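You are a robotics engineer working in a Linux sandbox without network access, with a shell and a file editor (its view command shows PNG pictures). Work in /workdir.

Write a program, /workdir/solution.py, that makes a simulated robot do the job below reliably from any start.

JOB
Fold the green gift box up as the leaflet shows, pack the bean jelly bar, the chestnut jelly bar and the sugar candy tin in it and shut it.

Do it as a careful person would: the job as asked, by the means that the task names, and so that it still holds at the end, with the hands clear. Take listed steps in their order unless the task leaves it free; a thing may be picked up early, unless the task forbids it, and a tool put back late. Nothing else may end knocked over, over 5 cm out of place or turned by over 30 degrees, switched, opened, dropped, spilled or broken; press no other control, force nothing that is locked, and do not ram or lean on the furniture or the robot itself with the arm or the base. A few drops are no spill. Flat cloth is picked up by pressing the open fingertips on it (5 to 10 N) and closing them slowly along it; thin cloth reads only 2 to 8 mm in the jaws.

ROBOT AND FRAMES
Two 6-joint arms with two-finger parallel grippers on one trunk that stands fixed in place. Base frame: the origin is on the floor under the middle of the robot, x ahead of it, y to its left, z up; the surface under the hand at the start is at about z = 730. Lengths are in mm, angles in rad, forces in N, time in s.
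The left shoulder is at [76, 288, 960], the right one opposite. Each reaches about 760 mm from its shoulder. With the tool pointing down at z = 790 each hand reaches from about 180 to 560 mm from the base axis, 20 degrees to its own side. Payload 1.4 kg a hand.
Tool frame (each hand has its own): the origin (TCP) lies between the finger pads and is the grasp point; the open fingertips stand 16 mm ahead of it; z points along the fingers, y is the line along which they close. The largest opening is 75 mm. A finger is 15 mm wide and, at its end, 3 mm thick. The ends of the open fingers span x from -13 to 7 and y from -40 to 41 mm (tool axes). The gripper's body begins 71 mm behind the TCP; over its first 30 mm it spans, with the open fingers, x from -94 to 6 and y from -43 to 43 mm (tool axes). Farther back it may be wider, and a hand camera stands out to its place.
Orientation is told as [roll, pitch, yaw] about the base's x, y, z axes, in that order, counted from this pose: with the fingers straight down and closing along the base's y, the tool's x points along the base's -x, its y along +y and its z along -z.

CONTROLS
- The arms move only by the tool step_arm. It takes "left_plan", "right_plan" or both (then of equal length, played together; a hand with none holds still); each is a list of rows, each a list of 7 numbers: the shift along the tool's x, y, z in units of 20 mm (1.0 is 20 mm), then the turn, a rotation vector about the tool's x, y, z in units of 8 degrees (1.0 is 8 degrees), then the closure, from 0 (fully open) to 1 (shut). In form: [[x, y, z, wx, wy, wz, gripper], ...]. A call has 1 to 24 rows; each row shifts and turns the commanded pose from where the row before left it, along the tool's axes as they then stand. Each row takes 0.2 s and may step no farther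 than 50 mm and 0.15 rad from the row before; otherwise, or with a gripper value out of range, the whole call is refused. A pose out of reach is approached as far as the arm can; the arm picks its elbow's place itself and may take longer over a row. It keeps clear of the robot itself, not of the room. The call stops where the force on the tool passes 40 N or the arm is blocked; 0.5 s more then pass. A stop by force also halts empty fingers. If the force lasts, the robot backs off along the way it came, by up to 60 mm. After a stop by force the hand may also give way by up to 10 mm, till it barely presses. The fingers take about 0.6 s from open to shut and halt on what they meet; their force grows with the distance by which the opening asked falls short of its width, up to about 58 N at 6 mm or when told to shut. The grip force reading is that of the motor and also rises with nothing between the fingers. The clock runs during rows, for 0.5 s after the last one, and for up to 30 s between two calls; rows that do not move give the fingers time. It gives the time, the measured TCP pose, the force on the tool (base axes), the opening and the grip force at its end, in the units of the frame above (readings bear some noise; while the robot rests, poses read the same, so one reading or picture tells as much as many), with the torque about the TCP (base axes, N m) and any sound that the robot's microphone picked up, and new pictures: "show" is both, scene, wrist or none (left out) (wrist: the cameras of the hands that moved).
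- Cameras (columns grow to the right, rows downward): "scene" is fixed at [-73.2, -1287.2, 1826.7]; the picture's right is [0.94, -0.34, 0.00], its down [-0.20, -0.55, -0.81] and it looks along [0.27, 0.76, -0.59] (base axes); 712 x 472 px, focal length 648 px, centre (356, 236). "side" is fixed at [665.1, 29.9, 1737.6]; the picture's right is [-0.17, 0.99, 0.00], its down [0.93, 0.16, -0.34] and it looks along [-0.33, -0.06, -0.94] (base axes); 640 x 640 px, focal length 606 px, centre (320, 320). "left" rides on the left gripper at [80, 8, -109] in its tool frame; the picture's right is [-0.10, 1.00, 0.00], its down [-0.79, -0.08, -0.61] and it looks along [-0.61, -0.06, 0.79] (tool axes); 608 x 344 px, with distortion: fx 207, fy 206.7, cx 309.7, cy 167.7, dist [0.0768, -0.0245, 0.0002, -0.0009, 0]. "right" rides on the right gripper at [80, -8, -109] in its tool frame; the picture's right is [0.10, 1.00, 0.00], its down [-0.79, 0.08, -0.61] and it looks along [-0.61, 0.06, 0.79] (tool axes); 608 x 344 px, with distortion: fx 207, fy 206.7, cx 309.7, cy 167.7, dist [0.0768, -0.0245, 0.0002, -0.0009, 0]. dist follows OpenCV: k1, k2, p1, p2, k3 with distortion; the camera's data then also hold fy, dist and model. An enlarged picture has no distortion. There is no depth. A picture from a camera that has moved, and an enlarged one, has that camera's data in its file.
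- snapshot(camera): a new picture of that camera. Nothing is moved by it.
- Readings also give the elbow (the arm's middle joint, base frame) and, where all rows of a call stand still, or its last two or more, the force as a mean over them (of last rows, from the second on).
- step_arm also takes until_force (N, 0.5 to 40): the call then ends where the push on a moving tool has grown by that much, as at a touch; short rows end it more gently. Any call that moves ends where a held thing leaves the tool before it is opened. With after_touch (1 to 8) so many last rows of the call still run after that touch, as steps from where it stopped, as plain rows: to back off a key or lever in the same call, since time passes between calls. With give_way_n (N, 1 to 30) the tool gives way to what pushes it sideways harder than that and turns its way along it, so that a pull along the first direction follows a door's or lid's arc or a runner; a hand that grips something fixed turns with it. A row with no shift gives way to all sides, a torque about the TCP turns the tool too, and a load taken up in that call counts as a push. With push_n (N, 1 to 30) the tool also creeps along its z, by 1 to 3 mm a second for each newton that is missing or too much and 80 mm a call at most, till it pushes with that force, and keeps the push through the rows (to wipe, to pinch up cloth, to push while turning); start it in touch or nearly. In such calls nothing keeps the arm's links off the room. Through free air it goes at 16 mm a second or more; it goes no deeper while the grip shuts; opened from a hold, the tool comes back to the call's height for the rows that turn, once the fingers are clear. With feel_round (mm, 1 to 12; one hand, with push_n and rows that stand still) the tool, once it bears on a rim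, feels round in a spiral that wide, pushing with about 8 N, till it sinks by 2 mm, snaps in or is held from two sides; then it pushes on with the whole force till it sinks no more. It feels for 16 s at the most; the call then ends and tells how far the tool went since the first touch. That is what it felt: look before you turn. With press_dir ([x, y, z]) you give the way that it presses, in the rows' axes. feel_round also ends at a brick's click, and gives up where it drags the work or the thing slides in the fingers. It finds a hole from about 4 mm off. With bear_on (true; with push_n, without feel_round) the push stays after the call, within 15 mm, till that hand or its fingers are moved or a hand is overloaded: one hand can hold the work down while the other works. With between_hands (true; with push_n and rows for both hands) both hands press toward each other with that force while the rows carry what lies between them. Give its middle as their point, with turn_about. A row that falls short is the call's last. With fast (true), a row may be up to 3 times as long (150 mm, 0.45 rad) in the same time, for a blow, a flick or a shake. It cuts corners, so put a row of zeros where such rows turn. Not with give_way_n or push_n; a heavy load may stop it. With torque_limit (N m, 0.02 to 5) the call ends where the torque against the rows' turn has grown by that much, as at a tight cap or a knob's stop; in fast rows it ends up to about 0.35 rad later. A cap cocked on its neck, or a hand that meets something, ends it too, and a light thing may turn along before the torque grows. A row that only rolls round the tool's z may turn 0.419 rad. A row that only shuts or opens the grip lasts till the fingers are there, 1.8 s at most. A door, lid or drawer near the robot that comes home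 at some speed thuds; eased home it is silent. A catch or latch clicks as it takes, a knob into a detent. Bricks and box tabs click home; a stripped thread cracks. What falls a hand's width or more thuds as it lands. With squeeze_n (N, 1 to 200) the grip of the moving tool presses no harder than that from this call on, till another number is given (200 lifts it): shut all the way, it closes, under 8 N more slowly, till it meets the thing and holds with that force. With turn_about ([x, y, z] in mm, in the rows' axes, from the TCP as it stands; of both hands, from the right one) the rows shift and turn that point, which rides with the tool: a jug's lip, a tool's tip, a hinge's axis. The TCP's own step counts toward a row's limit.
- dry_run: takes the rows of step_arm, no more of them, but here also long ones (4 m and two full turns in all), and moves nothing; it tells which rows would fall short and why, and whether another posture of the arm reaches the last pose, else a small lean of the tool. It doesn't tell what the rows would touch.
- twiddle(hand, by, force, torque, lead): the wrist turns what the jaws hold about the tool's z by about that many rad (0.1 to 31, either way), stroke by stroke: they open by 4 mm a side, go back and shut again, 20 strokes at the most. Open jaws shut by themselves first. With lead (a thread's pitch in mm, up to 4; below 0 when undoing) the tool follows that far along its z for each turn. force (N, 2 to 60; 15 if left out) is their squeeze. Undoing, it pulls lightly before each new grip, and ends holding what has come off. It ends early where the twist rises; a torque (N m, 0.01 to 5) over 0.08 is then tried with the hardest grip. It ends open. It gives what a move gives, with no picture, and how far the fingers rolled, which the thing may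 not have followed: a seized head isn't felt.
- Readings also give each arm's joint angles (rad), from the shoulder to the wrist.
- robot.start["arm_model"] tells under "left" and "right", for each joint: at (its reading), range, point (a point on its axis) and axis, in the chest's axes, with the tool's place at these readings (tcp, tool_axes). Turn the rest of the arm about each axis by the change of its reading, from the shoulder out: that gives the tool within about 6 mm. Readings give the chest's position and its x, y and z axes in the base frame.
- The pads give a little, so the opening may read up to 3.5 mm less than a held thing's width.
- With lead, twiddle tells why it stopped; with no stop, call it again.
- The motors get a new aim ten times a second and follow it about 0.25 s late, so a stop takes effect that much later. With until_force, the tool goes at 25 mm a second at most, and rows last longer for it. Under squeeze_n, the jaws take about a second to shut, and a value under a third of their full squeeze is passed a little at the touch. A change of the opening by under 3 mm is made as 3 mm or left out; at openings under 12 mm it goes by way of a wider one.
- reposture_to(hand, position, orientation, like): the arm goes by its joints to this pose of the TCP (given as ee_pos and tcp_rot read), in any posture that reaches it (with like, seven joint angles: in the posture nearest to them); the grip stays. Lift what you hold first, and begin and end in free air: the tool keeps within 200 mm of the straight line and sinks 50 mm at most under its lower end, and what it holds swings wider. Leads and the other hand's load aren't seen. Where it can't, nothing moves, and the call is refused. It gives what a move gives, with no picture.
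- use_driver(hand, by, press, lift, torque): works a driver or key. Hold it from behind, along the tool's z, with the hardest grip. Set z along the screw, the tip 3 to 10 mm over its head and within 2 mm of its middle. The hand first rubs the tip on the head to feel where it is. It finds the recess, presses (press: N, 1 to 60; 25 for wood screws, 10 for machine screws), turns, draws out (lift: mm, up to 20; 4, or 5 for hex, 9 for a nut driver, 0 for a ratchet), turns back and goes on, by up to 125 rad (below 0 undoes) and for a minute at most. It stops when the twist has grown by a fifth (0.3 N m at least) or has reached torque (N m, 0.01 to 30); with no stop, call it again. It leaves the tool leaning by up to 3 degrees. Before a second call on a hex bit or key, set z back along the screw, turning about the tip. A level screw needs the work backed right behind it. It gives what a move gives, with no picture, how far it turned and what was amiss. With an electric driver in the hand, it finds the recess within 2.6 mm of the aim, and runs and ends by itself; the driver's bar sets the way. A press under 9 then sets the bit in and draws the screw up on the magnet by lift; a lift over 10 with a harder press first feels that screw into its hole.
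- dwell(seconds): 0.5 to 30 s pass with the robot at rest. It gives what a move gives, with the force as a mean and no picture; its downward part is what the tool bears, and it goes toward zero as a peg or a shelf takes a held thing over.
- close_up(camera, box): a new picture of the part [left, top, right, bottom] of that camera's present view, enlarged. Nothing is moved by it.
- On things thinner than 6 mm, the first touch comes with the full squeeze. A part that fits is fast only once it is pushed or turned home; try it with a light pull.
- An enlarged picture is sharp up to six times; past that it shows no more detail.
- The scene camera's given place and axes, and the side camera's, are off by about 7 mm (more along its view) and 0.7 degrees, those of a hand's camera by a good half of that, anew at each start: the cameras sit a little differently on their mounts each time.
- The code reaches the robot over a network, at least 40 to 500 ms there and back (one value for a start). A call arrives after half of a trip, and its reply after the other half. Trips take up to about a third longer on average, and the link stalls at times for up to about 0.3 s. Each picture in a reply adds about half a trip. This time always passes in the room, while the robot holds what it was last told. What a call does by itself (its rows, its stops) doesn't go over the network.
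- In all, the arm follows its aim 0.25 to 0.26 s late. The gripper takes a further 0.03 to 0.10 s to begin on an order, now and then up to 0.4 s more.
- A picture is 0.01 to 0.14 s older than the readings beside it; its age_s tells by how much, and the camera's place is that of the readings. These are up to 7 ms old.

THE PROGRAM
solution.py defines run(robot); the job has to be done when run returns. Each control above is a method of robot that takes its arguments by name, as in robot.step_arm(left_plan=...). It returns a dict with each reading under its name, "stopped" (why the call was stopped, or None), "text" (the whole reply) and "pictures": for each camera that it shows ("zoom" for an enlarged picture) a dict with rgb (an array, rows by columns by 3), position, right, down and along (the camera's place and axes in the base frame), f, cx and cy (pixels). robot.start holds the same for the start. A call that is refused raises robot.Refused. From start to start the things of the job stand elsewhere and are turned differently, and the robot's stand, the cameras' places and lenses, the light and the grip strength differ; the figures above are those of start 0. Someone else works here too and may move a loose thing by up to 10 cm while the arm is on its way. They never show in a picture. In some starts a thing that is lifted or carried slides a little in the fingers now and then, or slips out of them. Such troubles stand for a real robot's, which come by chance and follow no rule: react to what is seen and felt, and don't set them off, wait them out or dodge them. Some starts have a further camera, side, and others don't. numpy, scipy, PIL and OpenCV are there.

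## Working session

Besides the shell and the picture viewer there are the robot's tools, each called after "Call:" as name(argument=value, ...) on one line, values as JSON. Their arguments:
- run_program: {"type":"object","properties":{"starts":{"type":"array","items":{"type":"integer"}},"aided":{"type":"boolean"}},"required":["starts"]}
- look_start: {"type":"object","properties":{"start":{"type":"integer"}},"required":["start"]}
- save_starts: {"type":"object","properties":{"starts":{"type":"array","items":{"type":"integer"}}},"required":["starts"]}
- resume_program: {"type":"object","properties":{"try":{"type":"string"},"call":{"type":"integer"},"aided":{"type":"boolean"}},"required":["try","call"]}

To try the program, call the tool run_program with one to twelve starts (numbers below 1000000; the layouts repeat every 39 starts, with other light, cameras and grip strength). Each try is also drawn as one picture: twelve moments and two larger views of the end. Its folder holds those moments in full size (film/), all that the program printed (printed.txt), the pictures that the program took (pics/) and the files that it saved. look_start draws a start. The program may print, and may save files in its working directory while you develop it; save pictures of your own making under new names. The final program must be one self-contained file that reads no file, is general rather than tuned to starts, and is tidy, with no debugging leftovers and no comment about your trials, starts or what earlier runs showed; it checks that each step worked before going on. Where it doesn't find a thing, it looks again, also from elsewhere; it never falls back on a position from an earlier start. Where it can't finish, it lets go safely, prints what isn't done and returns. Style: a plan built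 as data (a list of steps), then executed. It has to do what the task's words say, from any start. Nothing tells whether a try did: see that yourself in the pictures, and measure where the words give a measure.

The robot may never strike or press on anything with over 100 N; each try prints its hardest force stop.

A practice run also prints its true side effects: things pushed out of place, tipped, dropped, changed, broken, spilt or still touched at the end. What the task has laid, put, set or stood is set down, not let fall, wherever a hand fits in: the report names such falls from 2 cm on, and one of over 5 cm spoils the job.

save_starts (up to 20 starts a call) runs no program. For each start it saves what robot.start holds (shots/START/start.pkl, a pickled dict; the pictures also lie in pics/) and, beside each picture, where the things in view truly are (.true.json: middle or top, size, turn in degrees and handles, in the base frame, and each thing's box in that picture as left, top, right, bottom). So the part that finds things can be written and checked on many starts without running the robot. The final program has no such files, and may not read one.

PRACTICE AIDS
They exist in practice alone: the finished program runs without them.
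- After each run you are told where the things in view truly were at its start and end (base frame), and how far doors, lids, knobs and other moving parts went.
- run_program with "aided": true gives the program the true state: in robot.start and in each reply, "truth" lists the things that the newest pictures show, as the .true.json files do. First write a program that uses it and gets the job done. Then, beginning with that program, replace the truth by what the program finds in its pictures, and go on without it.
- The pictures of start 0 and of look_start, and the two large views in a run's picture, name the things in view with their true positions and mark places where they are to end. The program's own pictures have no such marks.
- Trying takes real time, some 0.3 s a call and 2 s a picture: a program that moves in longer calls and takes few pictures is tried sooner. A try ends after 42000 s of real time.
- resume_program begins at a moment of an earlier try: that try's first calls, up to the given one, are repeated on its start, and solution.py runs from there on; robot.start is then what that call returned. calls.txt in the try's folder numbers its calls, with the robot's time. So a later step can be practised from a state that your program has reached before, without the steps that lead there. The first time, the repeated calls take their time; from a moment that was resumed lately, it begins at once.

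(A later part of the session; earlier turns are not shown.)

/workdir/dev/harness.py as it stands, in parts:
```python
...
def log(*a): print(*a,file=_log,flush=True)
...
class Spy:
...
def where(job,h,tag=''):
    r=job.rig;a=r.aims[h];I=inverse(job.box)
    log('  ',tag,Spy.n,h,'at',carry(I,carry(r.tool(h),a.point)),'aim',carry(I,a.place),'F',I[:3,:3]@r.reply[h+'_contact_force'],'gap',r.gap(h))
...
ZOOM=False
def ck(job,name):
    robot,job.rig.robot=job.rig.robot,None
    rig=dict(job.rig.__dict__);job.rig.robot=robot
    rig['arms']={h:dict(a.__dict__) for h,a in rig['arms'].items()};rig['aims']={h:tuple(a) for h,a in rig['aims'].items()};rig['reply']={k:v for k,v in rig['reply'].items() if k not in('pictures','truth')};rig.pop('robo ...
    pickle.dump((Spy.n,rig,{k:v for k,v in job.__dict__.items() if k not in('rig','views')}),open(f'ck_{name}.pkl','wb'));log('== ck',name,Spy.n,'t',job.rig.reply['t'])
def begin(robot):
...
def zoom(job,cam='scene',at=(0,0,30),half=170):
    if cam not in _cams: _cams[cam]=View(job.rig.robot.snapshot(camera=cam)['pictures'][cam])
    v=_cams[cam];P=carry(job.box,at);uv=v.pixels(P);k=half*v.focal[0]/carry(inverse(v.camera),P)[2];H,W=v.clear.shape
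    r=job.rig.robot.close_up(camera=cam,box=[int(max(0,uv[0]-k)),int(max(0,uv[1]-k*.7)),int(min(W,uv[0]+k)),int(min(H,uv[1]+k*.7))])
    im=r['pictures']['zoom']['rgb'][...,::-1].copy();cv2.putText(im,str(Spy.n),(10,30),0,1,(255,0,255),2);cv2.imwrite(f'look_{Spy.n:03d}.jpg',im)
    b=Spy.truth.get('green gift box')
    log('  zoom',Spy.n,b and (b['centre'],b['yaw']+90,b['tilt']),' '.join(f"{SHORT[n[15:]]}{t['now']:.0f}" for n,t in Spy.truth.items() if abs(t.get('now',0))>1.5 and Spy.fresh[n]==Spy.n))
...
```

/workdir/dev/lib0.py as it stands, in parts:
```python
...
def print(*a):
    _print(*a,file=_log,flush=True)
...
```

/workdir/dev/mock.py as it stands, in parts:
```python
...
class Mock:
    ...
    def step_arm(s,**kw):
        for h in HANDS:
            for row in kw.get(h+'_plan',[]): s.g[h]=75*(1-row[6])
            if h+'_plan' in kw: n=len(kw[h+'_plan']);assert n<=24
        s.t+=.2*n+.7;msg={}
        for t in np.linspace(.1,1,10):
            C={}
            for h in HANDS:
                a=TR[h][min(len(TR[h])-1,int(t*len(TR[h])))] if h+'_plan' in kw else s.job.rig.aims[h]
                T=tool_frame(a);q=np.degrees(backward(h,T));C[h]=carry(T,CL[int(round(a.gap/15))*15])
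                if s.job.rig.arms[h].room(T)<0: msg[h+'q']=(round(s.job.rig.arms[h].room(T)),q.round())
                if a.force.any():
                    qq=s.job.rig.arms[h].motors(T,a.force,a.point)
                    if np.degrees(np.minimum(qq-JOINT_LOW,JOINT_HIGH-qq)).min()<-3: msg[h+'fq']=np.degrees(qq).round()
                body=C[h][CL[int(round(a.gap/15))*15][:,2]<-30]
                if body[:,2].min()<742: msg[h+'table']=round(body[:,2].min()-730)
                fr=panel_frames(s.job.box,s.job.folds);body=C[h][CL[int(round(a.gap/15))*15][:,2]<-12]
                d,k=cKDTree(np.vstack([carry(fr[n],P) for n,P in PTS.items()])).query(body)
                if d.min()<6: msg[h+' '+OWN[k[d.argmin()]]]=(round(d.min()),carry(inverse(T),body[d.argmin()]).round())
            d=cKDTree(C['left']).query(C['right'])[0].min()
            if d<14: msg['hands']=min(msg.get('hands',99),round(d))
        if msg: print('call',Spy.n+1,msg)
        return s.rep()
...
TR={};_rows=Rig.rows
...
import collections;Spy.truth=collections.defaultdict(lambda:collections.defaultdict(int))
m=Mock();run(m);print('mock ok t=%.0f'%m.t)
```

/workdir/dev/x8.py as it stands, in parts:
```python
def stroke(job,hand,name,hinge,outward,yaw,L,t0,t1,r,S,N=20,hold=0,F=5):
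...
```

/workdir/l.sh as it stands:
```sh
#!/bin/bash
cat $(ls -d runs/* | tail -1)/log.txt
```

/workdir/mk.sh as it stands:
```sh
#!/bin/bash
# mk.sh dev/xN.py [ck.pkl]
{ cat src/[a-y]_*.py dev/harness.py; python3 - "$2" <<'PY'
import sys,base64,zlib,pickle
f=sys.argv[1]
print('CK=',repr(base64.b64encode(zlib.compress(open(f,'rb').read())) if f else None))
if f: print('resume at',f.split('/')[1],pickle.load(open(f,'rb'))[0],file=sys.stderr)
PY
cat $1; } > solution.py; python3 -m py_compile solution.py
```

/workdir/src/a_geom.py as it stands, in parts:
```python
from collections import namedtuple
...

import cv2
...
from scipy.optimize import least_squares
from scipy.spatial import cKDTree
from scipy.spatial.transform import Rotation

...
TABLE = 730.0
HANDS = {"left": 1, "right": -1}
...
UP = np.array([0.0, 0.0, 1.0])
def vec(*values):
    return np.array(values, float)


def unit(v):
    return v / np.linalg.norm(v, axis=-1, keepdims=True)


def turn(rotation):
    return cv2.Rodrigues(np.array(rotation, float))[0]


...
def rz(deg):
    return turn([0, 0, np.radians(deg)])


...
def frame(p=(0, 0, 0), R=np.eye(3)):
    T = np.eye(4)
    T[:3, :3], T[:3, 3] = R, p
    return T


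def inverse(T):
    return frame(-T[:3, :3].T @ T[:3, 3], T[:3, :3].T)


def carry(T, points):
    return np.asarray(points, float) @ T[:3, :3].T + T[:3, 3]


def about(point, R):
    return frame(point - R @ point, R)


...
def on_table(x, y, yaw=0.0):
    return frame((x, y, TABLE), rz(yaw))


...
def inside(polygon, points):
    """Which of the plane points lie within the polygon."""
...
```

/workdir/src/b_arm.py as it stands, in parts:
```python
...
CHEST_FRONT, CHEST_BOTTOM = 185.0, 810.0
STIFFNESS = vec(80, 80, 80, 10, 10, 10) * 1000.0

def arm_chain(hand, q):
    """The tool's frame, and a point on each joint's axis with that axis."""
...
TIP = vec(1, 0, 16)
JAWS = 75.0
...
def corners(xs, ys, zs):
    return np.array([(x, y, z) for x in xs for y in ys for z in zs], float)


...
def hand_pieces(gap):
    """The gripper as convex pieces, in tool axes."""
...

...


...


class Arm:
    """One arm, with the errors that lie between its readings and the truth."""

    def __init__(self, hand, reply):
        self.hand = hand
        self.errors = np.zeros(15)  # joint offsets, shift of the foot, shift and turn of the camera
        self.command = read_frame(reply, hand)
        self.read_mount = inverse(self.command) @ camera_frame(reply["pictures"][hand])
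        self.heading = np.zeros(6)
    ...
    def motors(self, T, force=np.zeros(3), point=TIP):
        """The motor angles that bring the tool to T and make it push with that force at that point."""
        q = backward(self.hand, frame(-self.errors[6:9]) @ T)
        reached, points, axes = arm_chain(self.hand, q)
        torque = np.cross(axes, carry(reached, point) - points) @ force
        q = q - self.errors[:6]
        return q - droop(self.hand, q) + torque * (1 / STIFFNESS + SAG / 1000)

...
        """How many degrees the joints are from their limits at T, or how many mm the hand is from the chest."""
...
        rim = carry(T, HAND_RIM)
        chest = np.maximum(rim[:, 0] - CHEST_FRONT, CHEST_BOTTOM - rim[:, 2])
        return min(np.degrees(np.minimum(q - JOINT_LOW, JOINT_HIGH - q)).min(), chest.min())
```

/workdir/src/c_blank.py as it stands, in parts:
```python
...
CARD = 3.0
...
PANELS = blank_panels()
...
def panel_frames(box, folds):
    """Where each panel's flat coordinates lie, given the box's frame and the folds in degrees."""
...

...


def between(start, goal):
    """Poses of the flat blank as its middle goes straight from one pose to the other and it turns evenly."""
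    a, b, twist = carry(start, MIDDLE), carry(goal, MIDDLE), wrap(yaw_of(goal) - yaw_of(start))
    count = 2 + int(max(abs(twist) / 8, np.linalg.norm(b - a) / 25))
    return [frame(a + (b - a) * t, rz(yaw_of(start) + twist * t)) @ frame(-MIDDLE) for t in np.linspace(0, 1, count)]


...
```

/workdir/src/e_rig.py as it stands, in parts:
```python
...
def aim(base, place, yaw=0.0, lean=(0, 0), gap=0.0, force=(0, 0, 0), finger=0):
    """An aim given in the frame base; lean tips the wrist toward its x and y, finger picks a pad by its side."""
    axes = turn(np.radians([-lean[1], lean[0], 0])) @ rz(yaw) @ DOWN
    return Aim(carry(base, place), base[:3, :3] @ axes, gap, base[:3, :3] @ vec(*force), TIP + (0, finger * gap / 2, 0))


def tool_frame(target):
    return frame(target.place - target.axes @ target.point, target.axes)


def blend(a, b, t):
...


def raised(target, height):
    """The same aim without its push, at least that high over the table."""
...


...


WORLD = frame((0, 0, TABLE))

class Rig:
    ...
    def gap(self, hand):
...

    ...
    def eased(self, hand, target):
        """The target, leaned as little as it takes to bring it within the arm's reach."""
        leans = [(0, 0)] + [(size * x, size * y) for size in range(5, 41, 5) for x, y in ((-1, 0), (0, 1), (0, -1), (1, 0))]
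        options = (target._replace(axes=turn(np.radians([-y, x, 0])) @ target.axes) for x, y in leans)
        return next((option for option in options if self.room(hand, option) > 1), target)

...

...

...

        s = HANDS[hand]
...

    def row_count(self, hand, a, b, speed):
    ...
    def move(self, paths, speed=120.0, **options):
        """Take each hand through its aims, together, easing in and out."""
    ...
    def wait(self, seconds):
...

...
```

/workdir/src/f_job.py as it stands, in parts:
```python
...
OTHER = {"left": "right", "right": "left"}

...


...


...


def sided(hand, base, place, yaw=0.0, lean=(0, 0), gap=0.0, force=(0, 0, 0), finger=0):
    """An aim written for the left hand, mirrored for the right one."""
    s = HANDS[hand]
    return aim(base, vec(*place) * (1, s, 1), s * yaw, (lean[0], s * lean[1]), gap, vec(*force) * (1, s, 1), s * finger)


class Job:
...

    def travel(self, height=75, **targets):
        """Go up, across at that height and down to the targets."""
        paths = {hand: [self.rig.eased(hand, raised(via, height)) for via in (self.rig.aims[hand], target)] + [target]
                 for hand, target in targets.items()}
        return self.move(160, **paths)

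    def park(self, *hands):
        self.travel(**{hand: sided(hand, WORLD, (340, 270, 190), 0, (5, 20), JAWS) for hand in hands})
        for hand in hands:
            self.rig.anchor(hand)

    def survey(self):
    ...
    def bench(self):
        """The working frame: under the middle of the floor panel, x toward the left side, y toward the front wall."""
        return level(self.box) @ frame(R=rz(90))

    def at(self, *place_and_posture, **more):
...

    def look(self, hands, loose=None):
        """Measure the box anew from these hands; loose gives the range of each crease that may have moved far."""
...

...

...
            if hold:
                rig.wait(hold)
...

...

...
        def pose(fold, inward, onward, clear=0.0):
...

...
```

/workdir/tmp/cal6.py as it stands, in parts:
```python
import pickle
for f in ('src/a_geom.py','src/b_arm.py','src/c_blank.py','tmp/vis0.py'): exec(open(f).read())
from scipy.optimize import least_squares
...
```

```bash
cd /workdir
python3 - <<'E'
s=open('src/a_geom.py').read()
s=s.replace("from collections import namedtuple\n","from collections import namedtuple\nfrom functools import lru_cache\nfrom itertools import product\n").replace("from scipy.spatial.transform","from scipy.spatial import cKDTree\nfrom scipy.spatial.transform")
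open('src/a_geom.py','w').write(s)
s=open('src/b_arm.py').read()
s=s.replace('''class Arm:''','''CAMERA_PIECES = [corners((68, 95), (-20, 20), (-128, -98)), corners((-20, 70), (-8, 8), (-150, -125))]


@lru_cache(maxsize=None)
def hand_cloud(gap):
    """Points all through the gripper and its camera, in tool axes."""
    t = np.linspace(0, 1, 7)[:, None, None, None]
    points = np.vstack([(p[:, None] * t + p * (1 - t)).reshape(-1, 3) for p in hand_pieces(gap) + CAMERA_PIECES])
    return points[np.unique(np.round(points / 7), axis=0, return_index=True)[1]]


class Arm:''')
s=s.replace('''    def room(self, T):''','''    def room(self, T, force=np.zeros(3), point=TIP):''').replace('''        q = self.motors(T)
        rim''','''        q = np.array([self.motors(T), self.motors(T, force, point)])
        rim''')
open('src/b_arm.py','w').write(s)
s=open('src/c_blank.py').read()
s=s.replace('''def between(''','''def blank_cloud(box, folds):
    """Points all over the card."""
    grid = corners(np.arange(-148, 242, 6), np.arange(-120, 121, 6), [CARD / 2])
    return np.vstack([carry(T, grid[inside(PANELS[name][3], grid[:, :2])]) for name, T in panel_frames(box, folds).items()])


def between(''')
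open('src/c_blank.py','w').write(s)
s=open('src/e_rig.py').read()
s=s.replace('''WORLD =''','''def bulk(target):
    """The room that a hand takes up at that aim."""
    return carry(tool_frame(target), hand_cloud(round(target.gap)))


WORLD =''')
s=s.replace('''if self.arms[hand].room(tool_frame(option)) > 2), target)
''','''if self.room(hand, option) > 1), target)

    def room(self, hand, target):
        return self.arms[hand].room(tool_frame(target), target.force, target.point)

    def posture(self, hand, place, force, obstacles):
        """The easiest way for the shut fingers to press on a place while the hand keeps clear of the obstacles."""
        tree, upper = cKDTree(obstacles), hand_cloud(0)[:, 2] < -10

        def merit(yaw, lean):
            target = aim(frame(), place, yaw, lean, 0, force)
            points = bulk(target)[upper]
            clear = min(tree.query(points, distance_upper_bound=25)[0].min(), points[:, 2].min() - TABLE, 25)
            return min(clear - 10, 3 * self.room(hand, target)) + clear / 5 - np.hypot(*lean) / 8 - abs(yaw) / 40, target

        s = HANDS[hand]
        choices = product(s * np.arange(-90, 61, 30), product((-20, -10, 0, 10), s * np.arange(0, 41, 10)))
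        return max((merit(*choice) for choice in choices), key=lambda option: option[0])[1]
''')
open('src/e_rig.py','w').write(s)
s=open('src/f_job.py').read()
s=s[:s.index('    def pin(self')]
a=s.index('# How a lying flap');b=s.index('def sided')
s=s[:a]+'''# A line on the table in the bench frame, with the hand that works across it and how that hand is turned.
Line = namedtuple("Line", "hand point outward yaw tilt")
Stroke = namedtuple("Stroke", "path speed hold", defaults=[0])


'''+s[b:]
s+='''    def watch(self, y=0.0, loose=None):
        """Lift both hands over that part of the box and measure it."""
        base = frame(carry(self.bench, (0, y, 0)))
        self.travel(**{hand: self.rig.eased(hand, sided(hand, base, (20, 85, 125), 0, (10, 14), JAWS)) for hand in HANDS})
        return self.look(HANDS, loose)

    def work(self, hand, strokes, spot, shapes=(), press=18):
        """Pin the card at spot with the other hand while this one makes its strokes."""
        rig, holder = self.rig, OTHER[hand]
        strokes = [stroke._replace(path=[rig.eased(hand, target) for target in stroke.path]) for stroke in strokes]
        obstacles = [bulk(target) for stroke in strokes for target in stroke.path[::2] + stroke.path[-1:]]
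        obstacles += [blank_cloud(*shape) for shape in [(self.box, self.folds), *shapes]]
        pin = rig.posture(holder, carry(self.bench, (*spot, CARD)), -press * UP, np.vstack(obstacles))
        touch, first = raised(pin, 0), strokes[0].path[0]
        self.travel(**{hand: first, holder: raised(pin, 25)})
        self.move(50, **{holder: [touch, pin]})
        for path, speed, hold in strokes:
            counter = [pin._replace(force=vec(*-0.55 * target.force[:2], -press)) for target in path]
            self.move(speed, **{hand: path, holder: counter})
            where(self, hand)
            if hold:
                rig.wait(hold)
        self.move(50, **{holder: [touch, raised(pin, 20)]})

    def pad(self, line, place, lean, gap, force=0j, finger=1):
        """An aim for the outer (1) or inner (-1) finger pad; place and force are given as out from the line + up * 1j."""
        outward = vec(*line.outward, 0)
        side = finger * np.sign(rz(line.yaw)[:, 1] @ outward)
        return self.at(vec(*line.point, place.imag) + place.real * outward, line.yaw,
                       lean * outward[:2] + (0, line.tilt * HANDS[line.hand]), gap, force.real * outward + force.imag * UP, side)

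    def heave(self, line, length, spot, angle, bite=7.0, follow=0.8, lean=8):
        """Pin a lying flap and lift the far edge of the blank by friction, so that the flap's crease takes a set."""
        def pose(fold, inward, onward, clear=0.0):
            return self.pad(line, underside(length + clear, fold), lean - follow * fold, 64, complex(-inward, onward) * cis(fold))

        load = 0.2 + 200 / length
        hinge = about(carry(self.bench, (*line.point, 0)), turn(self.bench[:3, :3] @ np.cross((*line.outward, 0), UP) * np.radians(angle)))
        self.work(line.hand, [
            Stroke([raised(pose(0, 0, 0, 6), 12), pose(0, 0, -3, 4), pose(0, bite + 1, -4), pose(0, bite, -3)], 40),
            Stroke([pose(fold, bite, load * min(1, fold / 13)) for fold in (0.3, 1, 3, *np.linspace(8, angle, 6))], 45),
            Stroke([pose(2 * angle / 3, bite, load), pose(angle / 3, bite, 0), pose(angle / 3, 0, 0), pose(angle / 3, 0, 0, 20)], 80),
        ], spot, [(hinge @ self.box, self.folds)])

    def sweep(self, line, name, length, torque, spot, end, hold=0, lean=15):
        """Put a finger under a flap that stands off the table and fold it to end."""
        start, radius = self.folds[name], length - 12

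        def pose(fold, clear=0.0, load=1.0):
            lever = length if fold < 90 - lean else radius
            tip = underside(lever, fold)
            if fold < 90 - lean:
                tip -= min(tip.imag - 2.5, 12) * cis(90 - lean)
            rise = min(90 - fold, lean + 5)
            force = load * torque * np.clip((fold - start + 3) / 13, 0, 1) / (lever * cis(fold + rise).imag)
            return self.pad(line, tip + clear, lean, 64, -force * cis(-rise))

        back = min(end, 100)
        self.work(line.hand, [
            Stroke([raised(pose(start, 10, 0), 12), pose(start, 8, 0)] + [pose(fold) for fold in np.linspace(start, (start + end) / 2, 12)], 30),
            Stroke([pose(fold) for fold in np.linspace((start + end) / 2 + 4, end, 14)], 30, hold),
            Stroke([pose(fold, 0, load) for fold, load in zip(np.linspace(end, back, 4), (0.8, 0.6, 0.5, 0.4))]
                   + [pose(back - 25, 8, 0), raised(pose(back - 25, 12, 0), length + 15)], 60),
        ], spot, [(self.box, {**self.folds, name: fold}) for fold in (min(end, 90), end)])

    def tuck(self, hand, name, spot, end, hold=0):
        """Swing a standing ear inward with the shut fingers."""
        u, v = np.sign(PANELS[name][1][:2])
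        lean = (-2 - 10 * v, 14 * HANDS[hand])

        def pose(fold, clear=0.0, force=1.6):
            T = inverse(self.bench) @ panel_frames(self.box, {**self.folds, name: fold})[name]
            outward = unit(vec(*-T[:2, 2], 0))
            place = carry(T, (u * 90, v * 107, 0)) + outward * (np.abs(outward) @ (8, 4, 0) + clear)
            return self.at(place, 0, lean, 0, -force * outward)

        start = self.folds[name]
        self.work(hand, [
            Stroke([pose(start, 10, 0)] + [pose(fold) for fold in np.linspace(start, end, 17)], 40, hold),
            Stroke([pose(end - 20, 0, 1), pose(100, 0, 0), pose(80, 4, 0), raised(pose(80, 4, 0), 60)], 60),
        ], spot, [(self.box, {**self.folds, name: end})], 12)


'''
s=s.replace('''def sided(''','''def cis(deg):
    return np.exp(1j * np.radians(deg))


def underside(radius, fold):
    """A point under a flap that is folded so far, as out from its crease + up * 1j."""
    return (radius - 0.5j * CARD) * cis(fold) + 0.5j * CARD


def sided(''')
open('src/f_job.py','w').write(s)
s=open('dev/harness.py').read()
s=s.replace("""'gap',r.gap(h))""","""'gap',r.gap(h))
    if ZOOM: zoom(job)
ZOOM=False""")
open('dev/harness.py','w').write(s)
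s=open('dev/mock.py').read()
s=s.replace("if d<30","if d<14").replace("if d.min()<8","if d.min()<6")
open('dev/mock.py','w').write(s)
E
cat > dev/x9.py <<'E'
def run(robot):
    global where
    job=begin(robot);rig=job.rig
    job.park(*HANDS);job.watch()
    w=where;cnt=[0]
    def where(j,h):
        w(j,h);cnt[0]+=1
        if cnt[0]%3==2: zoom(j)
    for bite,follow,lean,angle in ((7,.8,8,25),(5,.8,8,28),(7,.4,8,32),(4,.4,8,36),(9,.8,8,40),(6,0,8,44)):
        log('trial',bite,follow,lean,angle)
        job.heave(Line('right',(81.5,0),(-1,0),90,3),204.2,(106,0),angle,bite,follow)
        job.watch(0,{'left side':(0,30)})
    ck(job,'one')
E
./mk.sh dev/x9.py runs/022_start17/ck_placed.pkl; time python3 dev/mock.py | head -20
```

```text
call 79 {'hands': 12}
call 89 {'hands': 11}
call 99 {'hands': 10}
call 109 {'hands': 10}
call 119 {'hands': 9}
mock ok t=303resume at 022_start17 67

real	0m6.280s
user	0m6.317s
sys	0m0.080s
```

```bash
cd /workdir; python3 - <<'E'
s=open('src/f_job.py').read()
a=s.index('    def travel');b=s.index('    def park')
s=s[:a]+'''    def travel(self, height=75, **targets):
        """Go up, across at that height and down to the targets; two hands swing wide of each other on the way."""
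        paths = {}
        for hand, target in targets.items():
            start, end = raised(self.rig.aims[hand], height), raised(target, height)
            middle = blend(start, end, 0.5)
            middle = middle._replace(place=middle.place + (0, 45 * HANDS[hand] * (len(targets) - 1), 0))
            paths[hand] = [self.rig.eased(hand, via) for via in (start, middle, end, target)]
        self.move(160, **paths)

'''+s[b:]
s=s.replace("self.rig.eased(hand, sided(hand, base, (20, 85, 125), 0, (10, 14), JAWS))","sided(hand, base, (20, 85, 125), 0, (10, 14), JAWS)")
open('src/f_job.py','w').write(s)
E
./mk.sh dev/x9.py runs/022_start17/ck_placed.pkl; python3 dev/mock.py | head -20
```

```text
mock ok t=306resume at 022_start17 67
```

Call:
resume_program(try="022_start17", call=67, aided=true)

```text
start 17: the program crashed; ended at 150 s after 5 calls; force stops 0; side effects: none; picture: runs/032_start17/film.png
truly, at the start (base frame, mm): green gift box middle [393.0, 41.0, 731.0], turned -78.0 degrees; bean jelly bar middle [400.0, 340.0, 739.0], turned -83.0 degrees; green gift box inside top [394.0, 41.0, 733.0], turned -78.0 degrees; chestnut jelly bar middle [511.0, 240.0, 739.0], turned -125.0 degrees; sugar candy tin middle [324.0, -154.0, 739.0], turned -108.0 degrees; green gift box inner wall middle [268.0, 15.0, 731.0], turned to -0.0 degrees (shut 90.0, open 0.0); green gift box wall top middle [291.0, 20.0, 731.0], turned to -0.0 degrees (shut 90.0, open 0.0); green gift box front wall middle [315.0, 25.0, 731.0], turned to -0.0 degrees (shut 90.0, open 0.0); green gift box right front ear middle [333.0, -75.0, 731.0], turned to -0.0 degrees (shut 90.0, open 0.0); green gift box left side middle [372.0, 141.0, 731.0], turned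 to 0.0 degrees (shut 90.0, open 0.0); green gift box left back ear middle [450.0, 157.0, 731.0], turned to 0.0 degrees (shut 90.0, open 0.0); green gift box left front ear middle [293.0, 124.0, 731.0], turned to -0.0 degrees (shut 90.0, open 0.0); green gift box right side middle [413.0, -59.0, 731.0], turned to 0.0 degrees (shut 90.0, open 0.0); green gift box left lid wing middle [528.0, 162.0, 731.0], turned to 0.0 degrees (shut 90.0, open 0.0); green gift box back wall middle [471.0, 57.0, 731.0], turned to -0.0 degrees (shut 90.0, open 0.0); green gift box right back ear middle [491.0, -43.0, 731.0], turned to 0.0 degrees (shut 90.0, open 0.0)
truly, at the end (base frame, mm): green gift box middle [388.0, 79.0, 732.0], turned -176.0 degrees; bean jelly bar middle [400.0, 340.0, 739.0], turned -83.0 degrees; green gift box inside top [388.0, 77.0, 733.0], turned -176.0 degrees; chestnut jelly bar middle [511.0, 240.0, 739.0], turned -125.0 degrees; sugar candy tin middle [312.0, -158.0, 739.0], turned -107.0 degrees; green gift box right side middle [286.0, 71.0, 732.0], turned to 0.0 degrees (shut 90.0, open 0.0); green gift box left side middle [490.0, 86.0, 732.0], turned to 0.0 degrees (shut 90.0, open 0.0); green gift box right back ear middle [292.0, -8.0, 732.0], turned to 0.0 degrees (shut 90.0, open 0.0); green gift box left front ear middle [483.0, 168.0, 732.0], turned to 0.0 degrees (shut 90.0, open 0.0); green gift box back wall middle [394.0, -1.0, 732.0], turned to -0.0 degrees (shut 90.0, open 0.0); green gift box right front ear middle [280.0, 152.0, 732.0], turned to 0.0 degrees (shut 90.0, open 0.0); green gift box left back ear middle [495.0, 8.0, 732.0], turned to 0.0 degrees (shut 90.0, open 0.0); green gift box front wall middle [382.0, 158.0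, 732.0], turned to -0.0 degrees (shut 90.0, open 0.0); green gift box right lid wing middle [308.0, -85.0, 732.0], turned to 0.1 degrees (shut 90.0, open 0.0); green gift box wall top middle [380.0, 182.0, 732.0], turned to -0.0 degrees (shut 90.0, open 0.0); green gift box inner wall middle [378.0, 205.0, 732.0], turned to 0.0 degrees (shut 90.0, open 0.0)
truly, parts that move: green gift box inner wall turns from 90 (shut) to 0 (open) degrees: -0 at the start, -0 to -0 on the way, 0 at the end; green gift box wall top turns from 90 (shut) to 0 (open) degrees: -0 at the start, -0 to -0 on the way, -0 at the end; green gift box front wall turns from 90 (shut) to 0 (open) degrees: -0 at the start, -0 to -0 on the way, -0 at the end; green gift box right front ear turns from 90 (shut) to 0 (open) degrees: -0 at the start, -0 to -0 on the way, 0 at the end; green gift box left side turns from 90 (shut) to 0 (open) degrees: 0 at the start, 0 to 0 on the way, 0 at the end; green gift box left back ear turns from 90 (shut) to 0 (open) degrees: 0 at the start, 0 to 0 on the way, 0 at the end; green gift box left front ear turns from 90 (shut) to 0 (open) degrees: -0 at the start, -0 to -0 on the way, 0 at the end; green gift box right side turns from 90 (shut) to 0 (open) degrees: 0 at the start, 0 to 0 on the way, 0 at the end
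Traceback (most recent call last):
  File "solution.py", line 1033, in run
    job.heave(Line('right',(81.5,0),(-1,0),90,3),204.2,(106,0),angle,bite,follow)
    ~~~~~~~~~^^^^^^^^^^^^^^^^^^^^^^^^^^^^^^^^^^^^^^^^^^^^^^^^^^^^^^^^^^^^^^^^^^^^
  File "solution.py", line 911, in heave
    self.work(line.hand, [
    ~~~~~~~~~^^^^^^^^^^^^^
  File "solution.py", line 887, in work
    self.travel(**{hand: first, holder: raised(pin, 25)})
    ~~~~~~~~~~~^^^^^^^^^^^^^^^^^^^^^^^^^^^^^^^^^^^^^^^^^^
  File "solution.py", line 801, in travel
    self.move(160, **paths)
    ~~~~~~~~~^^^^^^^^^^^^^^
  File "solution.py", line 791, in move
    return self.rig.move(paths, speed, **(options or {}))
           ~~~~~~~~~~~~~^^^^^^^^^^^^^^^^^^^^^^^^^^^^^^^^^
  File "solution.py", line 727, in move
    raise Halted(self.reply["stopped"] or "a pose was out of reach")
<run_path>.Halted: a pose was out of reach
```

```bash
cd /workdir; ./l.sh | cut -c1-200
```

```text
  look 71 hit 473/6 box [372.8  78.7 729.9] [ -0.    0.  -85.9] ([388.0, 79.0, 732.0], -86.0, 0) 
trial 7 0.8 8 25
   !! 72 left hand out of reach, approached as far as the arm can: row 17 (row 17: the arm would meet the other arm; short by 6.0 mm and 0.035 rad)
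   !! 72 the right forearm leant on something, up to 9 N
```

```bash
cd /workdir; cat > tmp/q.py <<'E'
src=open('/workdir/dev/mock.py').read().replace("        s.t+=.2*n+.7","""        if Spy.n==71:
            for k in range(8,n):
                print(k+1,end=' ')
                for h in HANDS:
                    a=TR[h][k];q=s.job.rig.arms[h].motors(tool_frame(a));P=arm_chain(h,q)[1];print(h,a.place.round(),'elb',P[2].round(),'cuff',P[3].round(),'wr',P[4].round(),np.degrees(q[3:]).round(),end=' ')
                print(round(cKDTree(bulk(TR['left'][k])).query(bulk(TR['right'][k]))[0].min()))
            sys.exit()
        s.t+=.2*n+.7""")
exec(src)
E
python3 tmp/q.py; ls runs/032_start17/film
```

```text
9 left [430. 168. 833.] elb [ 241.  240. 1161.] cuff [ 472.  164. 1094.] wr [ 479.  162. 1020.] [55. -8. -9.] right [328. -13. 833.] elb [ 205. -179. 1163.] cuff [ 389.  -24. 1088.] wr [ 393.  -21. 1014.] [55.  8.  3.] 84
10 left [436. 169. 830.] elb [ 243.  238. 1159.] cuff [ 474.  159. 1092.] wr [ 481.  157. 1018.] [ 55.  -7. -13.] right [319. -14. 830.] elb [ 197. -179. 1168.] cuff [ 375.  -21. 1086.] wr [ 380.  -17. 1013.] [53.  7.  7.] 95
11 left [441. 159. 827.] elb [ 246.  230. 1154.] cuff [ 475.  144. 1090.] wr [ 482.  141. 1016.] [ 55.  -6. -14.] right [309.  -4. 827.] elb [ 191. -172. 1168.] cuff [ 361.   -6. 1085.] wr [ 366.   -1. 1011.] [52.  5. 11.] 90
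12 left [446. 148. 824.] elb [ 249.  222. 1149.] cuff [ 475.  128. 1088.] wr [ 483.  125. 1014.] [ 55.  -5. -16.] right [300.   6. 824.] elb [ 185. -165. 1167.] cuff [ 347.    9. 1083.] wr [ 352.   14. 1009.] [51.  4. 14.] 75
13 left [452. 138. 821.] elb [ 252.  214. 1143.] cuff [ 476.  113. 1085.] wr [ 485.  109. 1012.] [ 56.  -4. -18.] right [291.  17. 821.] elb [ 180. -158. 1166.] cuff [ 333.   23. 1080.] wr [ 338.   30. 1007.] [50.  2. 17.] 62
14 left [457. 127. 818.] elb [ 255.  205. 1136.] cuff [ 477.   98. 1083.] wr [ 486.   93. 1009.] [ 56.  -3. -20.] right [281.  27. 818.] elb [ 174. -150. 1163.] cuff [ 318.   38. 1078.] wr [ 324.   45. 1004.] [50.  1. 20.] 51
15 left [462. 117. 814.] elb [ 258.  197. 1129.] cuff [ 477.   83. 1080.] wr [ 486.   78. 1007.] [ 57.  -2. -23.] right [272.  37. 814.] elb [ 169. -142. 1160.] cuff [ 304.   54. 1075.] wr [ 309.   61. 1002.] [50. -1. 24.] 57
16 left [468. 106. 811.] elb [ 261.  188. 1120.] cuff [ 478.   67. 1077.] wr [ 487.   62. 1004.] [ 58.  -1. -25.] right [263.  48. 811.] elb [ 164. -133. 1156.] cuff [ 289.   69. 1073.] wr [294.  76. 999.] [50. -3. 27.] 68
17 left [473.  96. 808.] elb [ 264.  180. 1111.] cuff [ 478.   53. 1074.] wr [ 488.   47. 1001.] [ 59.   0. -27.] right [254.  58. 808.] elb [ 158. -124. 1152.] cuff [ 274.   84. 1069.] wr [278.  92. 996.] [51. -4. 30.] 74
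18 left [478.  85. 805.] elb [ 266.  171. 1100.] cuff [ 479.   38. 1071.] wr [488.  32. 998.] [ 61.   1. -29.] right [244.  68. 805.] elb [ 152. -114. 1146.] cuff [ 259.  100. 1066.] wr [263. 108. 993.] [51. -6. 34.] 97
19 left [478.  85. 780.] elb [ 269.  169. 1095.] cuff [ 479.   38. 1046.] wr [488.  32. 973.] [ 57.   1. -29.] right [244.  68. 774.] elb [ 156. -106. 1136.] cuff [ 259.  100. 1035.] wr [263. 108. 961.] [46. -6. 34.] 98
20 left [478.  85. 765.] elb [ 271.  168. 1091.] cuff [ 479.   38. 1031.] wr [488.  32. 958.] [ 54.   1. -29.] right [244.  68. 755.] elb [ 159. -101. 1130.] cuff [ 259.  101. 1016.] wr [263. 108. 942.] [43. -6. 34.] 98
21 left [478.  85. 758.] elb [ 273.  167. 1088.] cuff [ 479.   38. 1023.] wr [488.  32. 950.] [ 53.   1. -29.] right [244.  68. 745.] elb [ 160.  -98. 1126.] cuff [ 259.  101. 1006.] wr [263. 108. 933.] [42. -6. 34.] 99
22 left [478.  85. 755.] elb [ 273.  167. 1087.] cuff [ 479.   38. 1021.] wr [488.  32. 948.] [ 52.   1. -29.] right [244.  68. 742.] elb [ 161.  -97. 1124.] cuff [ 259.  101. 1003.] wr [263. 108. 929.] [41. -6. 34.] 99
00_137s.png
01_137s.png
02_137s.png
03_145s.png
04_145s.png
05_145s.png
06_145s.png
07_145s.png
08_145s.png
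09_150s.png
10_150s.png
11_150s.png
```

```bash
cd /workdir; python3 -c "
import cv2
i=cv2.imread('runs/032_start17/film.png');print(i.shape);h=i.shape[0];cv2.imwrite('tmp/a.png',cv2.resize(i[int(h*.58):],None,fx=.8,fy=.8))"
```

```text
(1000, 1280, 3)
```

View /workdir/tmp/a.png

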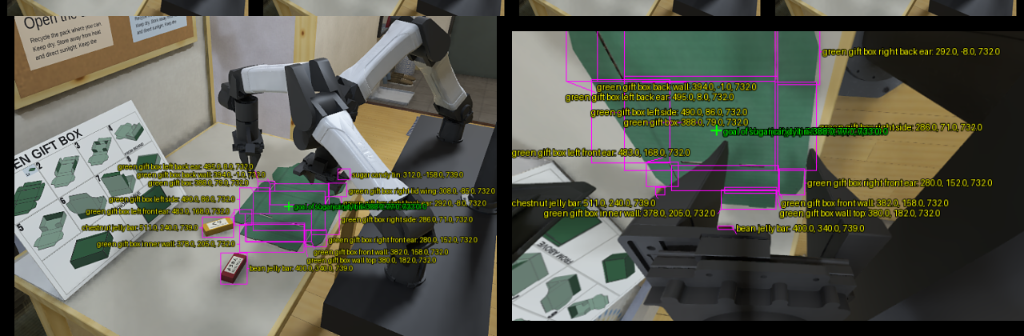

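```bash
cd /workdir
python3 - <<'E'
s=open('src/b_arm.py').read()
s=s.replace('''class Arm:''','''BALL = 48 * unit(np.delete(corners(*[(-1, 0, 1)] * 3), 13, 0))


def arm_cloud(hand, q):
    """Points over the links from the elbow to the wrist."""
    elbow, cuff, wrist = arm_chain(hand, q)[1][2:5]
    return (np.vstack([np.linspace(elbow, cuff, 12), np.linspace(cuff, wrist, 4)])[:, None] + BALL).reshape(-1, 3)


class Arm:''')
open('src/b_arm.py','w').write(s)
s=open('src/e_rig.py').read()
a=s.index('def bulk');b=s.index('WORLD =')
s=s[:a]+s[b:]
s=s.replace('''    def posture(''','''    def bulk(self, hand, target):
        """The room that an arm takes up at that aim, but for the fingertips."""
        arm, T, points = self.arms[hand], tool_frame(target), hand_cloud(round(target.gap))
        links = arm_cloud(hand, arm.motors(T) + arm.errors[:6]) + arm.errors[6:9]
        return np.vstack([carry(T, points[points[:, 2] < -10]), links])

    def posture(''')
s=s.replace("tree, upper = cKDTree(obstacles), hand_cloud(0)[:, 2] < -10","tree = cKDTree(obstacles)").replace("bulk(target)[upper]","self.bulk(hand, target)")
s=s.replace("        return max((merit(*choice) for choice in choices), key=lambda option: option[0])[1]","        m, c = max(((merit(*choice), choice) for choice in choices), key=lambda option: option[0][0]); log('   posture', hand, round(m[0]), int(c[0]), vec(*c[1]))\n        return m[1]")
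open('src/e_rig.py','w').write(s)
s=open('src/f_job.py').read()
s=s.replace("[bulk(target)","[rig.bulk(hand, target)")
open('src/f_job.py','w').write(s)
s=open('dev/mock.py').read()
s=s.replace("            d=cKDTree(C","                C[h]=np.vstack([C[h],s.job.rig.bulk(h,a)])\n            d=cKDTree(C").replace("m=Mock();","if '-v' in sys.argv: log=lambda *a:print(*a) if 'aim' not in a else 0\nm=Mock();")
open('dev/mock.py','w').write(s)
E
cp dev/x9.py dev/x9a.py
cat > dev/x11.py <<'E'
def run(robot):
    job=begin(robot);rig=job.rig
    for a in rig.arms.values(): a.errors*=0
    global log
    job.move=lambda *a,**k:0
    for x,y,yaw in product((350,390,430),(30,80),(-90,-75,-60)):
        job.box=on_table(x,y,yaw);out=[]
        log=lambda *a:out.append(a[2]) if 'posture' in a[0] else 0
        job.heave(Line('right',(81.5,-10),(-1,0),90,3),204.2,(106,10),40)
        job.heave(Line('left',(-81.5,10),(1,0),-90,3),204.2,(-106,-10),40)
        for h,yw in (('right',90),('left',-90)):
            job.heave(Line(h,(77,-166+8*HANDS[h]),(-1,0),yw,3),187,(98,-166-8*HANDS[h]),40)
            job.heave(Line(h,(-77,-166+8*HANDS[h]),(1,0),yw,3),187,(-98,-166-8*HANDS[h]),40)
        print(x,y,yaw,out)
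E
./mk.sh dev/x11.py runs/022_start17/ck_placed.pkl; python3 dev/mock.py | head -20
```

```text
350 30 -90 [10, 5, 8, -3, 10, -3]
350 30 -75 [14, 11, 6, 15, 1, 14]
350 30 -60 [18, 16, 13, 2, -9, 13]
350 80 -90 [9, 5, 4, -4, 5, -3]
350 80 -75 [14, 11, 10, 9, 2, 17]
350 80 -60 [18, 16, 13, 2, -10, 17]
390 30 -90 [9, 16, -9, 13, 8, 8]
390 30 -75 [14, 17, 2, 9, 0, 15]
390 30 -60 [18, 17, 5, -4, -10, 10]
390 80 -90 [7, 16, 4, 13, 9, 12]
390 80 -75 [15, 16, 5, 9, -3, 15]
390 80 -60 [18, 16, 11, -3, -12, 15]
430 30 -90 [9, 15, -13, 13, 6, 10]
430 30 -75 [13, 17, -11, 8, -10, 10]
430 30 -60 [18, 17, 2, -5, -12, 9]
430 80 -90 [9, 14, -5, 13, 5, 12]
430 80 -75 [17, 17, -4, 8, -3, 15]
430 80 -60 [18, 17, 4, -9, -12, 10]
mock ok t=137resume at 022_start17 67
```

```bash
cd /workdir; sed -i 's/(81.5,0),(-1,0),90,3),204.2,(106,0)/(81.5,-8),(-1,0),90,3),204.2,(106,8)/' dev/x9.py; ./mk.sh dev/x9.py runs/022_start17/ck_placed.pkl; python3 dev/mock.py -v| head -8
```

```text
trial 7 0.8 8 25resume at 022_start17 67
Traceback (most recent call last):
  File "/workdir/dev/mock.py", line 59, in <module>
    m=Mock();run(m);print('mock ok t=%.0f'%m.t)
             ~~~^^^
  File "<string>", line 1044, in run
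  File "<string>", line 922, in heave
  File "<string>", line 896, in work
  File "<string>", line 695, in posture
  File "/workdir/dev/mock.py", line 58, in <lambda>
    if '-v' in sys.argv: log=lambda *a:print(*a) if 'aim' not in a else 0
                                                    ^^^^^^^^^^^^^^
ValueError: The truth value of an array with more than one element is ambiguous. Use a.any() or a.all()
```

Call:
resume_program(try="022_start17", call=67, aided=true)

```text
start 17: the program crashed; ended at 159 s after 8 calls; force stops 0; side effects: none; picture: runs/033_start17/film.png
truly, at the start (base frame, mm): green gift box middle [393.0, 41.0, 731.0], turned -78.0 degrees; bean jelly bar middle [400.0, 340.0, 739.0], turned -83.0 degrees; green gift box inside top [394.0, 41.0, 733.0], turned -78.0 degrees; chestnut jelly bar middle [511.0, 240.0, 739.0], turned -125.0 degrees; sugar candy tin middle [324.0, -154.0, 739.0], turned -108.0 degrees; green gift box inner wall middle [268.0, 15.0, 731.0], turned to -0.0 degrees (shut 90.0, open 0.0); green gift box wall top middle [291.0, 20.0, 731.0], turned to -0.0 degrees (shut 90.0, open 0.0); green gift box front wall middle [315.0, 25.0, 731.0], turned to -0.0 degrees (shut 90.0, open 0.0); green gift box right front ear middle [333.0, -75.0, 731.0], turned to -0.0 degrees (shut 90.0, open 0.0); green gift box left side middle [372.0, 141.0, 731.0], turned to 0.0 degrees (shut 90.0, open 0.0); green gift box left back ear middle [450.0, 157.0, 731.0], turned to 0.0 degrees (shut 90.0, open 0.0); green gift box left front ear middle [293.0, 124.0, 731.0], turned to -0.0 degrees (shut 90.0, open 0.0); green gift box right side middle [413.0, -59.0, 731.0], turned to 0.0 degrees (shut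 90.0, open 0.0); green gift box left lid wing middle [528.0, 162.0, 731.0], turned to 0.0 degrees (shut 90.0, open 0.0); green gift box back wall middle [471.0, 57.0, 731.0], turned to -0.0 degrees (shut 90.0, open 0.0); green gift box right back ear middle [491.0, -43.0, 731.0], turned to 0.0 degrees (shut 90.0, open 0.0)
truly, at the end (base frame, mm): green gift box middle [388.0, 78.0, 732.0], turned -176.0 degrees; bean jelly bar middle [400.0, 340.0, 739.0], turned -83.0 degrees; green gift box inside top [388.0, 77.0, 733.0], turned -176.0 degrees; chestnut jelly bar middle [511.0, 240.0, 739.0], turned -125.0 degrees; sugar candy tin middle [312.0, -158.0, 739.0], turned -107.0 degrees; green gift box right side middle [286.0, 71.0, 732.0], turned to -0.0 degrees (shut 90.0, open 0.0); green gift box left side middle [490.0, 86.0, 732.0], turned to 0.1 degrees (shut 90.0, open 0.0); green gift box right back ear middle [292.0, -8.0, 732.0], turned to 0.0 degrees (shut 90.0, open 0.0); green gift box left front ear middle [484.0, 167.0, 732.0], turned to 0.1 degrees (shut 90.0, open 0.0); green gift box left back ear middle [495.0, 7.0, 732.0], turned to 0.1 degrees (shut 90.0, open 0.0); green gift box right front ear middle [280.0, 152.0, 732.0], turned to 0.0 degrees (shut 90.0, open 0.0); green gift box back wall middle [394.0, -1.0, 732.0], turned to -0.0 degrees (shut 90.0, open 0.0); green gift box front wall middle [382.0, 158.0, 732.0], turned to 0.0 degrees (shut 90.0, open 0.0); green gift box wall top middle [380.0, 182.0, 732.0], turned to -0.0 degrees (shut 90.0, open 0.0); green gift box right lid wing middle [308.0, -85.0, 732.0], turned to 0.1 degrees (shut 90.0, open 0.0); green gift box inner wall middle [379.0, 205.0, 732.0], turned to 0.0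 degrees (shut 90.0, open 0.0)
truly, parts that move: green gift box inner wall turns from 90 (shut) to 0 (open) degrees: -0 at the start, -0 to -0 on the way, 0 at the end; green gift box wall top turns from 90 (shut) to 0 (open) degrees: -0 at the start, -0 to -0 on the way, -0 at the end; green gift box front wall turns from 90 (shut) to 0 (open) degrees: -0 at the start, -0 to -0 on the way, 0 at the end; green gift box right front ear turns from 90 (shut) to 0 (open) degrees: -0 at the start, -0 to -0 on the way, 0 at the end; green gift box left side turns from 90 (shut) to 0 (open) degrees: 0 at the start, 0 to 0.1 on the way, 0.1 at the end; green gift box left back ear turns from 90 (shut) to 0 (open) degrees: 0 at the start, 0 to 0.1 on the way, 0.1 at the end; green gift box left front ear turns from 90 (shut) to 0 (open) degrees: -0 at the start, -0 to 0.1 on the way, 0.1 at the end; green gift box right side turns from 90 (shut) to 0 (open) degrees: 0 at the start, 0 to 0 on the way, -0 at the end
Traceback (most recent call last):
  File "solution.py", line 1044, in run
    job.heave(Line('right',(81.5,-8),(-1,0),90,3),204.2,(106,8),angle,bite,follow)
    ~~~~~~~~~^^^^^^^^^^^^^^^^^^^^^^^^^^^^^^^^^^^^^^^^^^^^^^^^^^^^^^^^^^^^^^^^^^^^^
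  File "solution.py", line 922, in heave
    self.work(line.hand, [
    ~~~~~~~~~^^^^^^^^^^^^^
  File "solution.py", line 902, in work
    self.move(speed, **{hand: path, holder: counter})
    ~~~~~~~~~^^^^^^^^^^^^^^^^^^^^^^^^^^^^^^^^^^^^^^^^
  File "solution.py", line 802, in move
    return self.rig.move(paths, speed, **(options or {}))
           ~~~~~~~~~~~~~^^^^^^^^^^^^^^^^^^^^^^^^^^^^^^^^^
  File "solution.py", line 738, in move
    raise Halted(self.reply["stopped"] or "a pose was out of reach")
<run_path>.Halted: stopped in row 5 (left hand): the arm was blocked (hand on something outside); the commanded pose is now the measured one
```

```bash
cd /workdir; ./l.sh | cut -c1-200
```

```text
  look 71 hit 472/7 box [372.9  78.7 729.9] [ -0.    0.  -85.9] ([388.0, 79.0, 732.0], -86.0, 0) 
trial 7 0.8 8 25
   posture left 11 0 [10. 20.]
   !! 72 the right forearm leant on something, up to 9 N
    74 right at [  11.3 -119.4    2.8] aim [   8.  -122.7    0. ] F [-1.3 -7.1  4.8] gap 63.4
   !! 75 stopped in row 5 (left hand): the arm was blocked (hand on something outside); the commanded pose is now the measured one
```

```bash
cd /workdir
python3 - <<'E'
s=open('dev/mock.py').read()
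s=s.replace("if 'aim' not in a else 0","if len(a)<10 else 0")
open('dev/mock.py','w').write(s)
s=open('src/f_job.py').read()
s=s.replace("        pin = rig.posture(holder, carry(self.bench, (*spot, CARD)), -press","        place = carry(self.bench, (*spot, CARD))\n        press = min(press, SHOULDER_TORQUE / np.linalg.norm(place[:2] - (80, 290 * HANDS[holder])))\n        pin = rig.posture(holder, place, -press")
open('src/f_job.py','w').write(s)
s=open('src/b_arm.py').read()
s=s.replace("STIFFNESS =","SHOULDER_TORQUE = 6200.0  # N mm; with more, the shoulder lags so far that the arm counts as blocked\nSTIFFNESS =")
open('src/b_arm.py','w').write(s)
E
sed -i 's/(106,8)/(110,8)/' dev/x9.py; ./mk.sh dev/x9.py runs/022_start17/ck_placed.pkl;python3 dev/mock.py -v| head -8; sed -i "s/cKDTree(bulk(TR\['left'\]\[k\])).query(bulk(TR\['right'\]\[k\]))/cKDTree(s.job.rig.bulk('left',TR['left'][k])).query(s.job.rig.bulk('right',TR['right'][k]))/; s/np.degrees(q\[3:\])/np.degrees(q)/" tmp/q.py; python3 tmp/q.py | cut -c1-260 | sed -n '5,14p'; grep -h leant runs/*/log.txt
```

```text
trial 7 0.8 8 25
   posture left 12 0 [10. 20.]
trial 5 0.8 8 28
   posture left 14 60 [10. 10.]
trial 7 0.4 8 32
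   posture left 16 0 [ 0. 20.]
trial 4 0.4 8 36
   posture left 14 60 [10. 10.]
13 left [454. 143. 821.] elb [ 279.  246. 1125.] cuff [ 517.  188. 1066.] wr [520. 187. 992.] [-14.  51.  66.  60. -19.  11.] right [291.  11. 821.] elb [ 179. -161. 1168.] cuff [ 333.   18. 1080.] wr [ 338.   24. 1007.] [49. 38. 86. 50.  2. 18.] 95
14 left [460. 134. 818.] elb [ 284.  241. 1118.] cuff [ 522.  179. 1063.] wr [526. 178. 989.] [-15.  53.  63.  61. -19.  12.] right [282.  21. 818.] elb [ 174. -154. 1166.] cuff [ 319.   32. 1078.] wr [ 324.   39. 1004.] [52. 39. 86. 49.  1. 21.] 80
15 left [465. 124. 814.] elb [ 289.  236. 1109.] cuff [ 527.  170. 1059.] wr [531. 169. 986.] [-16.  56.  60.  62. -20.  13.] right [273.  31. 814.] elb [ 168. -146. 1163.] cuff [ 304.   47. 1075.] wr [ 309.   54. 1002.] [55. 40. 85. 49. -1. 24.] 62
16 left [471. 114. 811.] elb [ 294.  231. 1100.] cuff [ 532.  161. 1056.] wr [536. 160. 982.] [-16.  58.  56.  62. -20.  14.] right [263.  41. 811.] elb [ 163. -138. 1160.] cuff [ 290.   62. 1072.] wr [294.  69. 999.] [58. 41. 83. 49. -3. 27.] 55
17 left [476. 104. 808.] elb [ 298.  226. 1090.] cuff [ 537.  152. 1053.] wr [542. 150. 979.] [-17.  60.  52.  64. -21.  15.] right [254.  51. 808.] elb [ 157. -129. 1156.] cuff [ 275.   77. 1069.] wr [279.  85. 996.] [60. 42. 82. 50. -4. 31.] 69
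18 left [482.  94. 805.] elb [ 303.  221. 1079.] cuff [ 541.  143. 1050.] wr [547. 141. 976.] [-18.  63.  47.  65. -21.  16.] right [245.  61. 805.] elb [ 152. -120. 1151.] cuff [ 260.   92. 1066.] wr [263. 100. 992.] [63. 44. 80. 50. -6. 34.] 71
19 left [482.  94. 780.] elb [ 306.  220. 1072.] cuff [ 542.  143. 1025.] wr [547. 141. 951.] [-18.  65.  50.  61. -21.  16.] right [245.  61. 774.] elb [ 156. -111. 1141.] cuff [ 260.   93. 1034.] wr [263. 100. 961.] [63. 47. 82. 45. -6. 34.] 77
20 left [482.  94. 765.] elb [ 308.  219. 1067.] cuff [ 542.  143. 1010.] wr [547. 141. 936.] [-18.  66.  51.  58. -21.  16.] right [245.  61. 755.] elb [ 159. -106. 1134.] cuff [ 260.   93. 1015.] wr [264. 100. 942.] [63. 49. 83. 42. -6. 34.] 80
21 left [482.  94. 758.] elb [ 310.  219. 1064.] cuff [ 542.  143. 1002.] wr [548. 141. 928.] [-18.  67.  51.  57. -21.  16.] right [245.  61. 745.] elb [ 160. -103. 1131.] cuff [ 260.   93. 1006.] wr [264. 100. 932.] [63. 50. 84. 40. -6. 34.] 82
22 left [482.  94. 755.] elb [ 310.  219. 1063.] cuff [ 542.  143. 1000.] wr [548. 141. 926.] [-18.  67.  52.  57. -21.  16.] right [245.  61. 742.] elb [ 161. -102. 1129.] cuff [ 260.   93. 1003.] wr [264. 100. 929.] [63. 50. 84. 40. -6. 34.] 83
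   !! 72 the right forearm leant on something, up to 9 N
   !! 72 the right forearm leant on something, up to 9 Nresume at 022_start17 67
```

```bash
cd /workdir; ls runs/033_start17/film; python3 -c "
import cv2,glob,numpy as np
f=sorted(glob.glob('runs/033_start17/film/*'));cv2.imwrite('tmp/a.png',cv2.imread(f[-1]))"
```

```text
00_137s.png
01_137s.png
02_145s.png
03_145s.png
04_145s.png
05_145s.png
06_154s.png
07_154s.png
08_154s.png
09_154s.png
10_159s.png
11_159s.png
```

View /workdir/tmp/a.png

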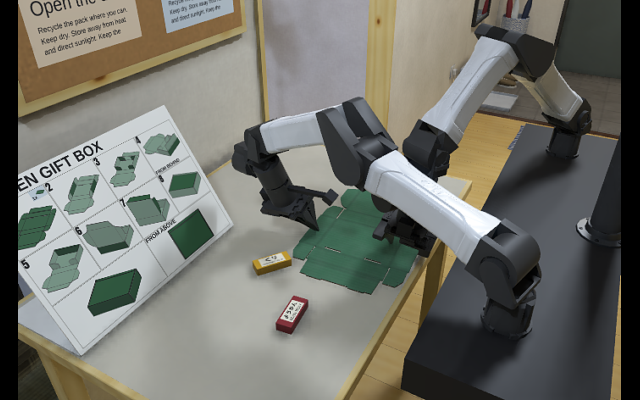

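```bash
cd /workdir; python3 - <<'E'
s=open('dev/x9.py').read()
s=s.replace("    w=where;","""    mv=job.move
    def once(speed,**paths):
        job.move=mv
        for k in range(4):
            for t in (.5,1): mv(speed,**{h:[blend(rig.aims[h],p[k],t)] for h,p in paths.items()})
    job.move=once
    w=where;""")
open('dev/x9.py','w').write(s)
E
./mk.sh dev/x9.py runs/022_start17/ck_placed.pkl;python3 dev/mock.py
```

```text
mock ok t=312resume at 022_start17 67
```

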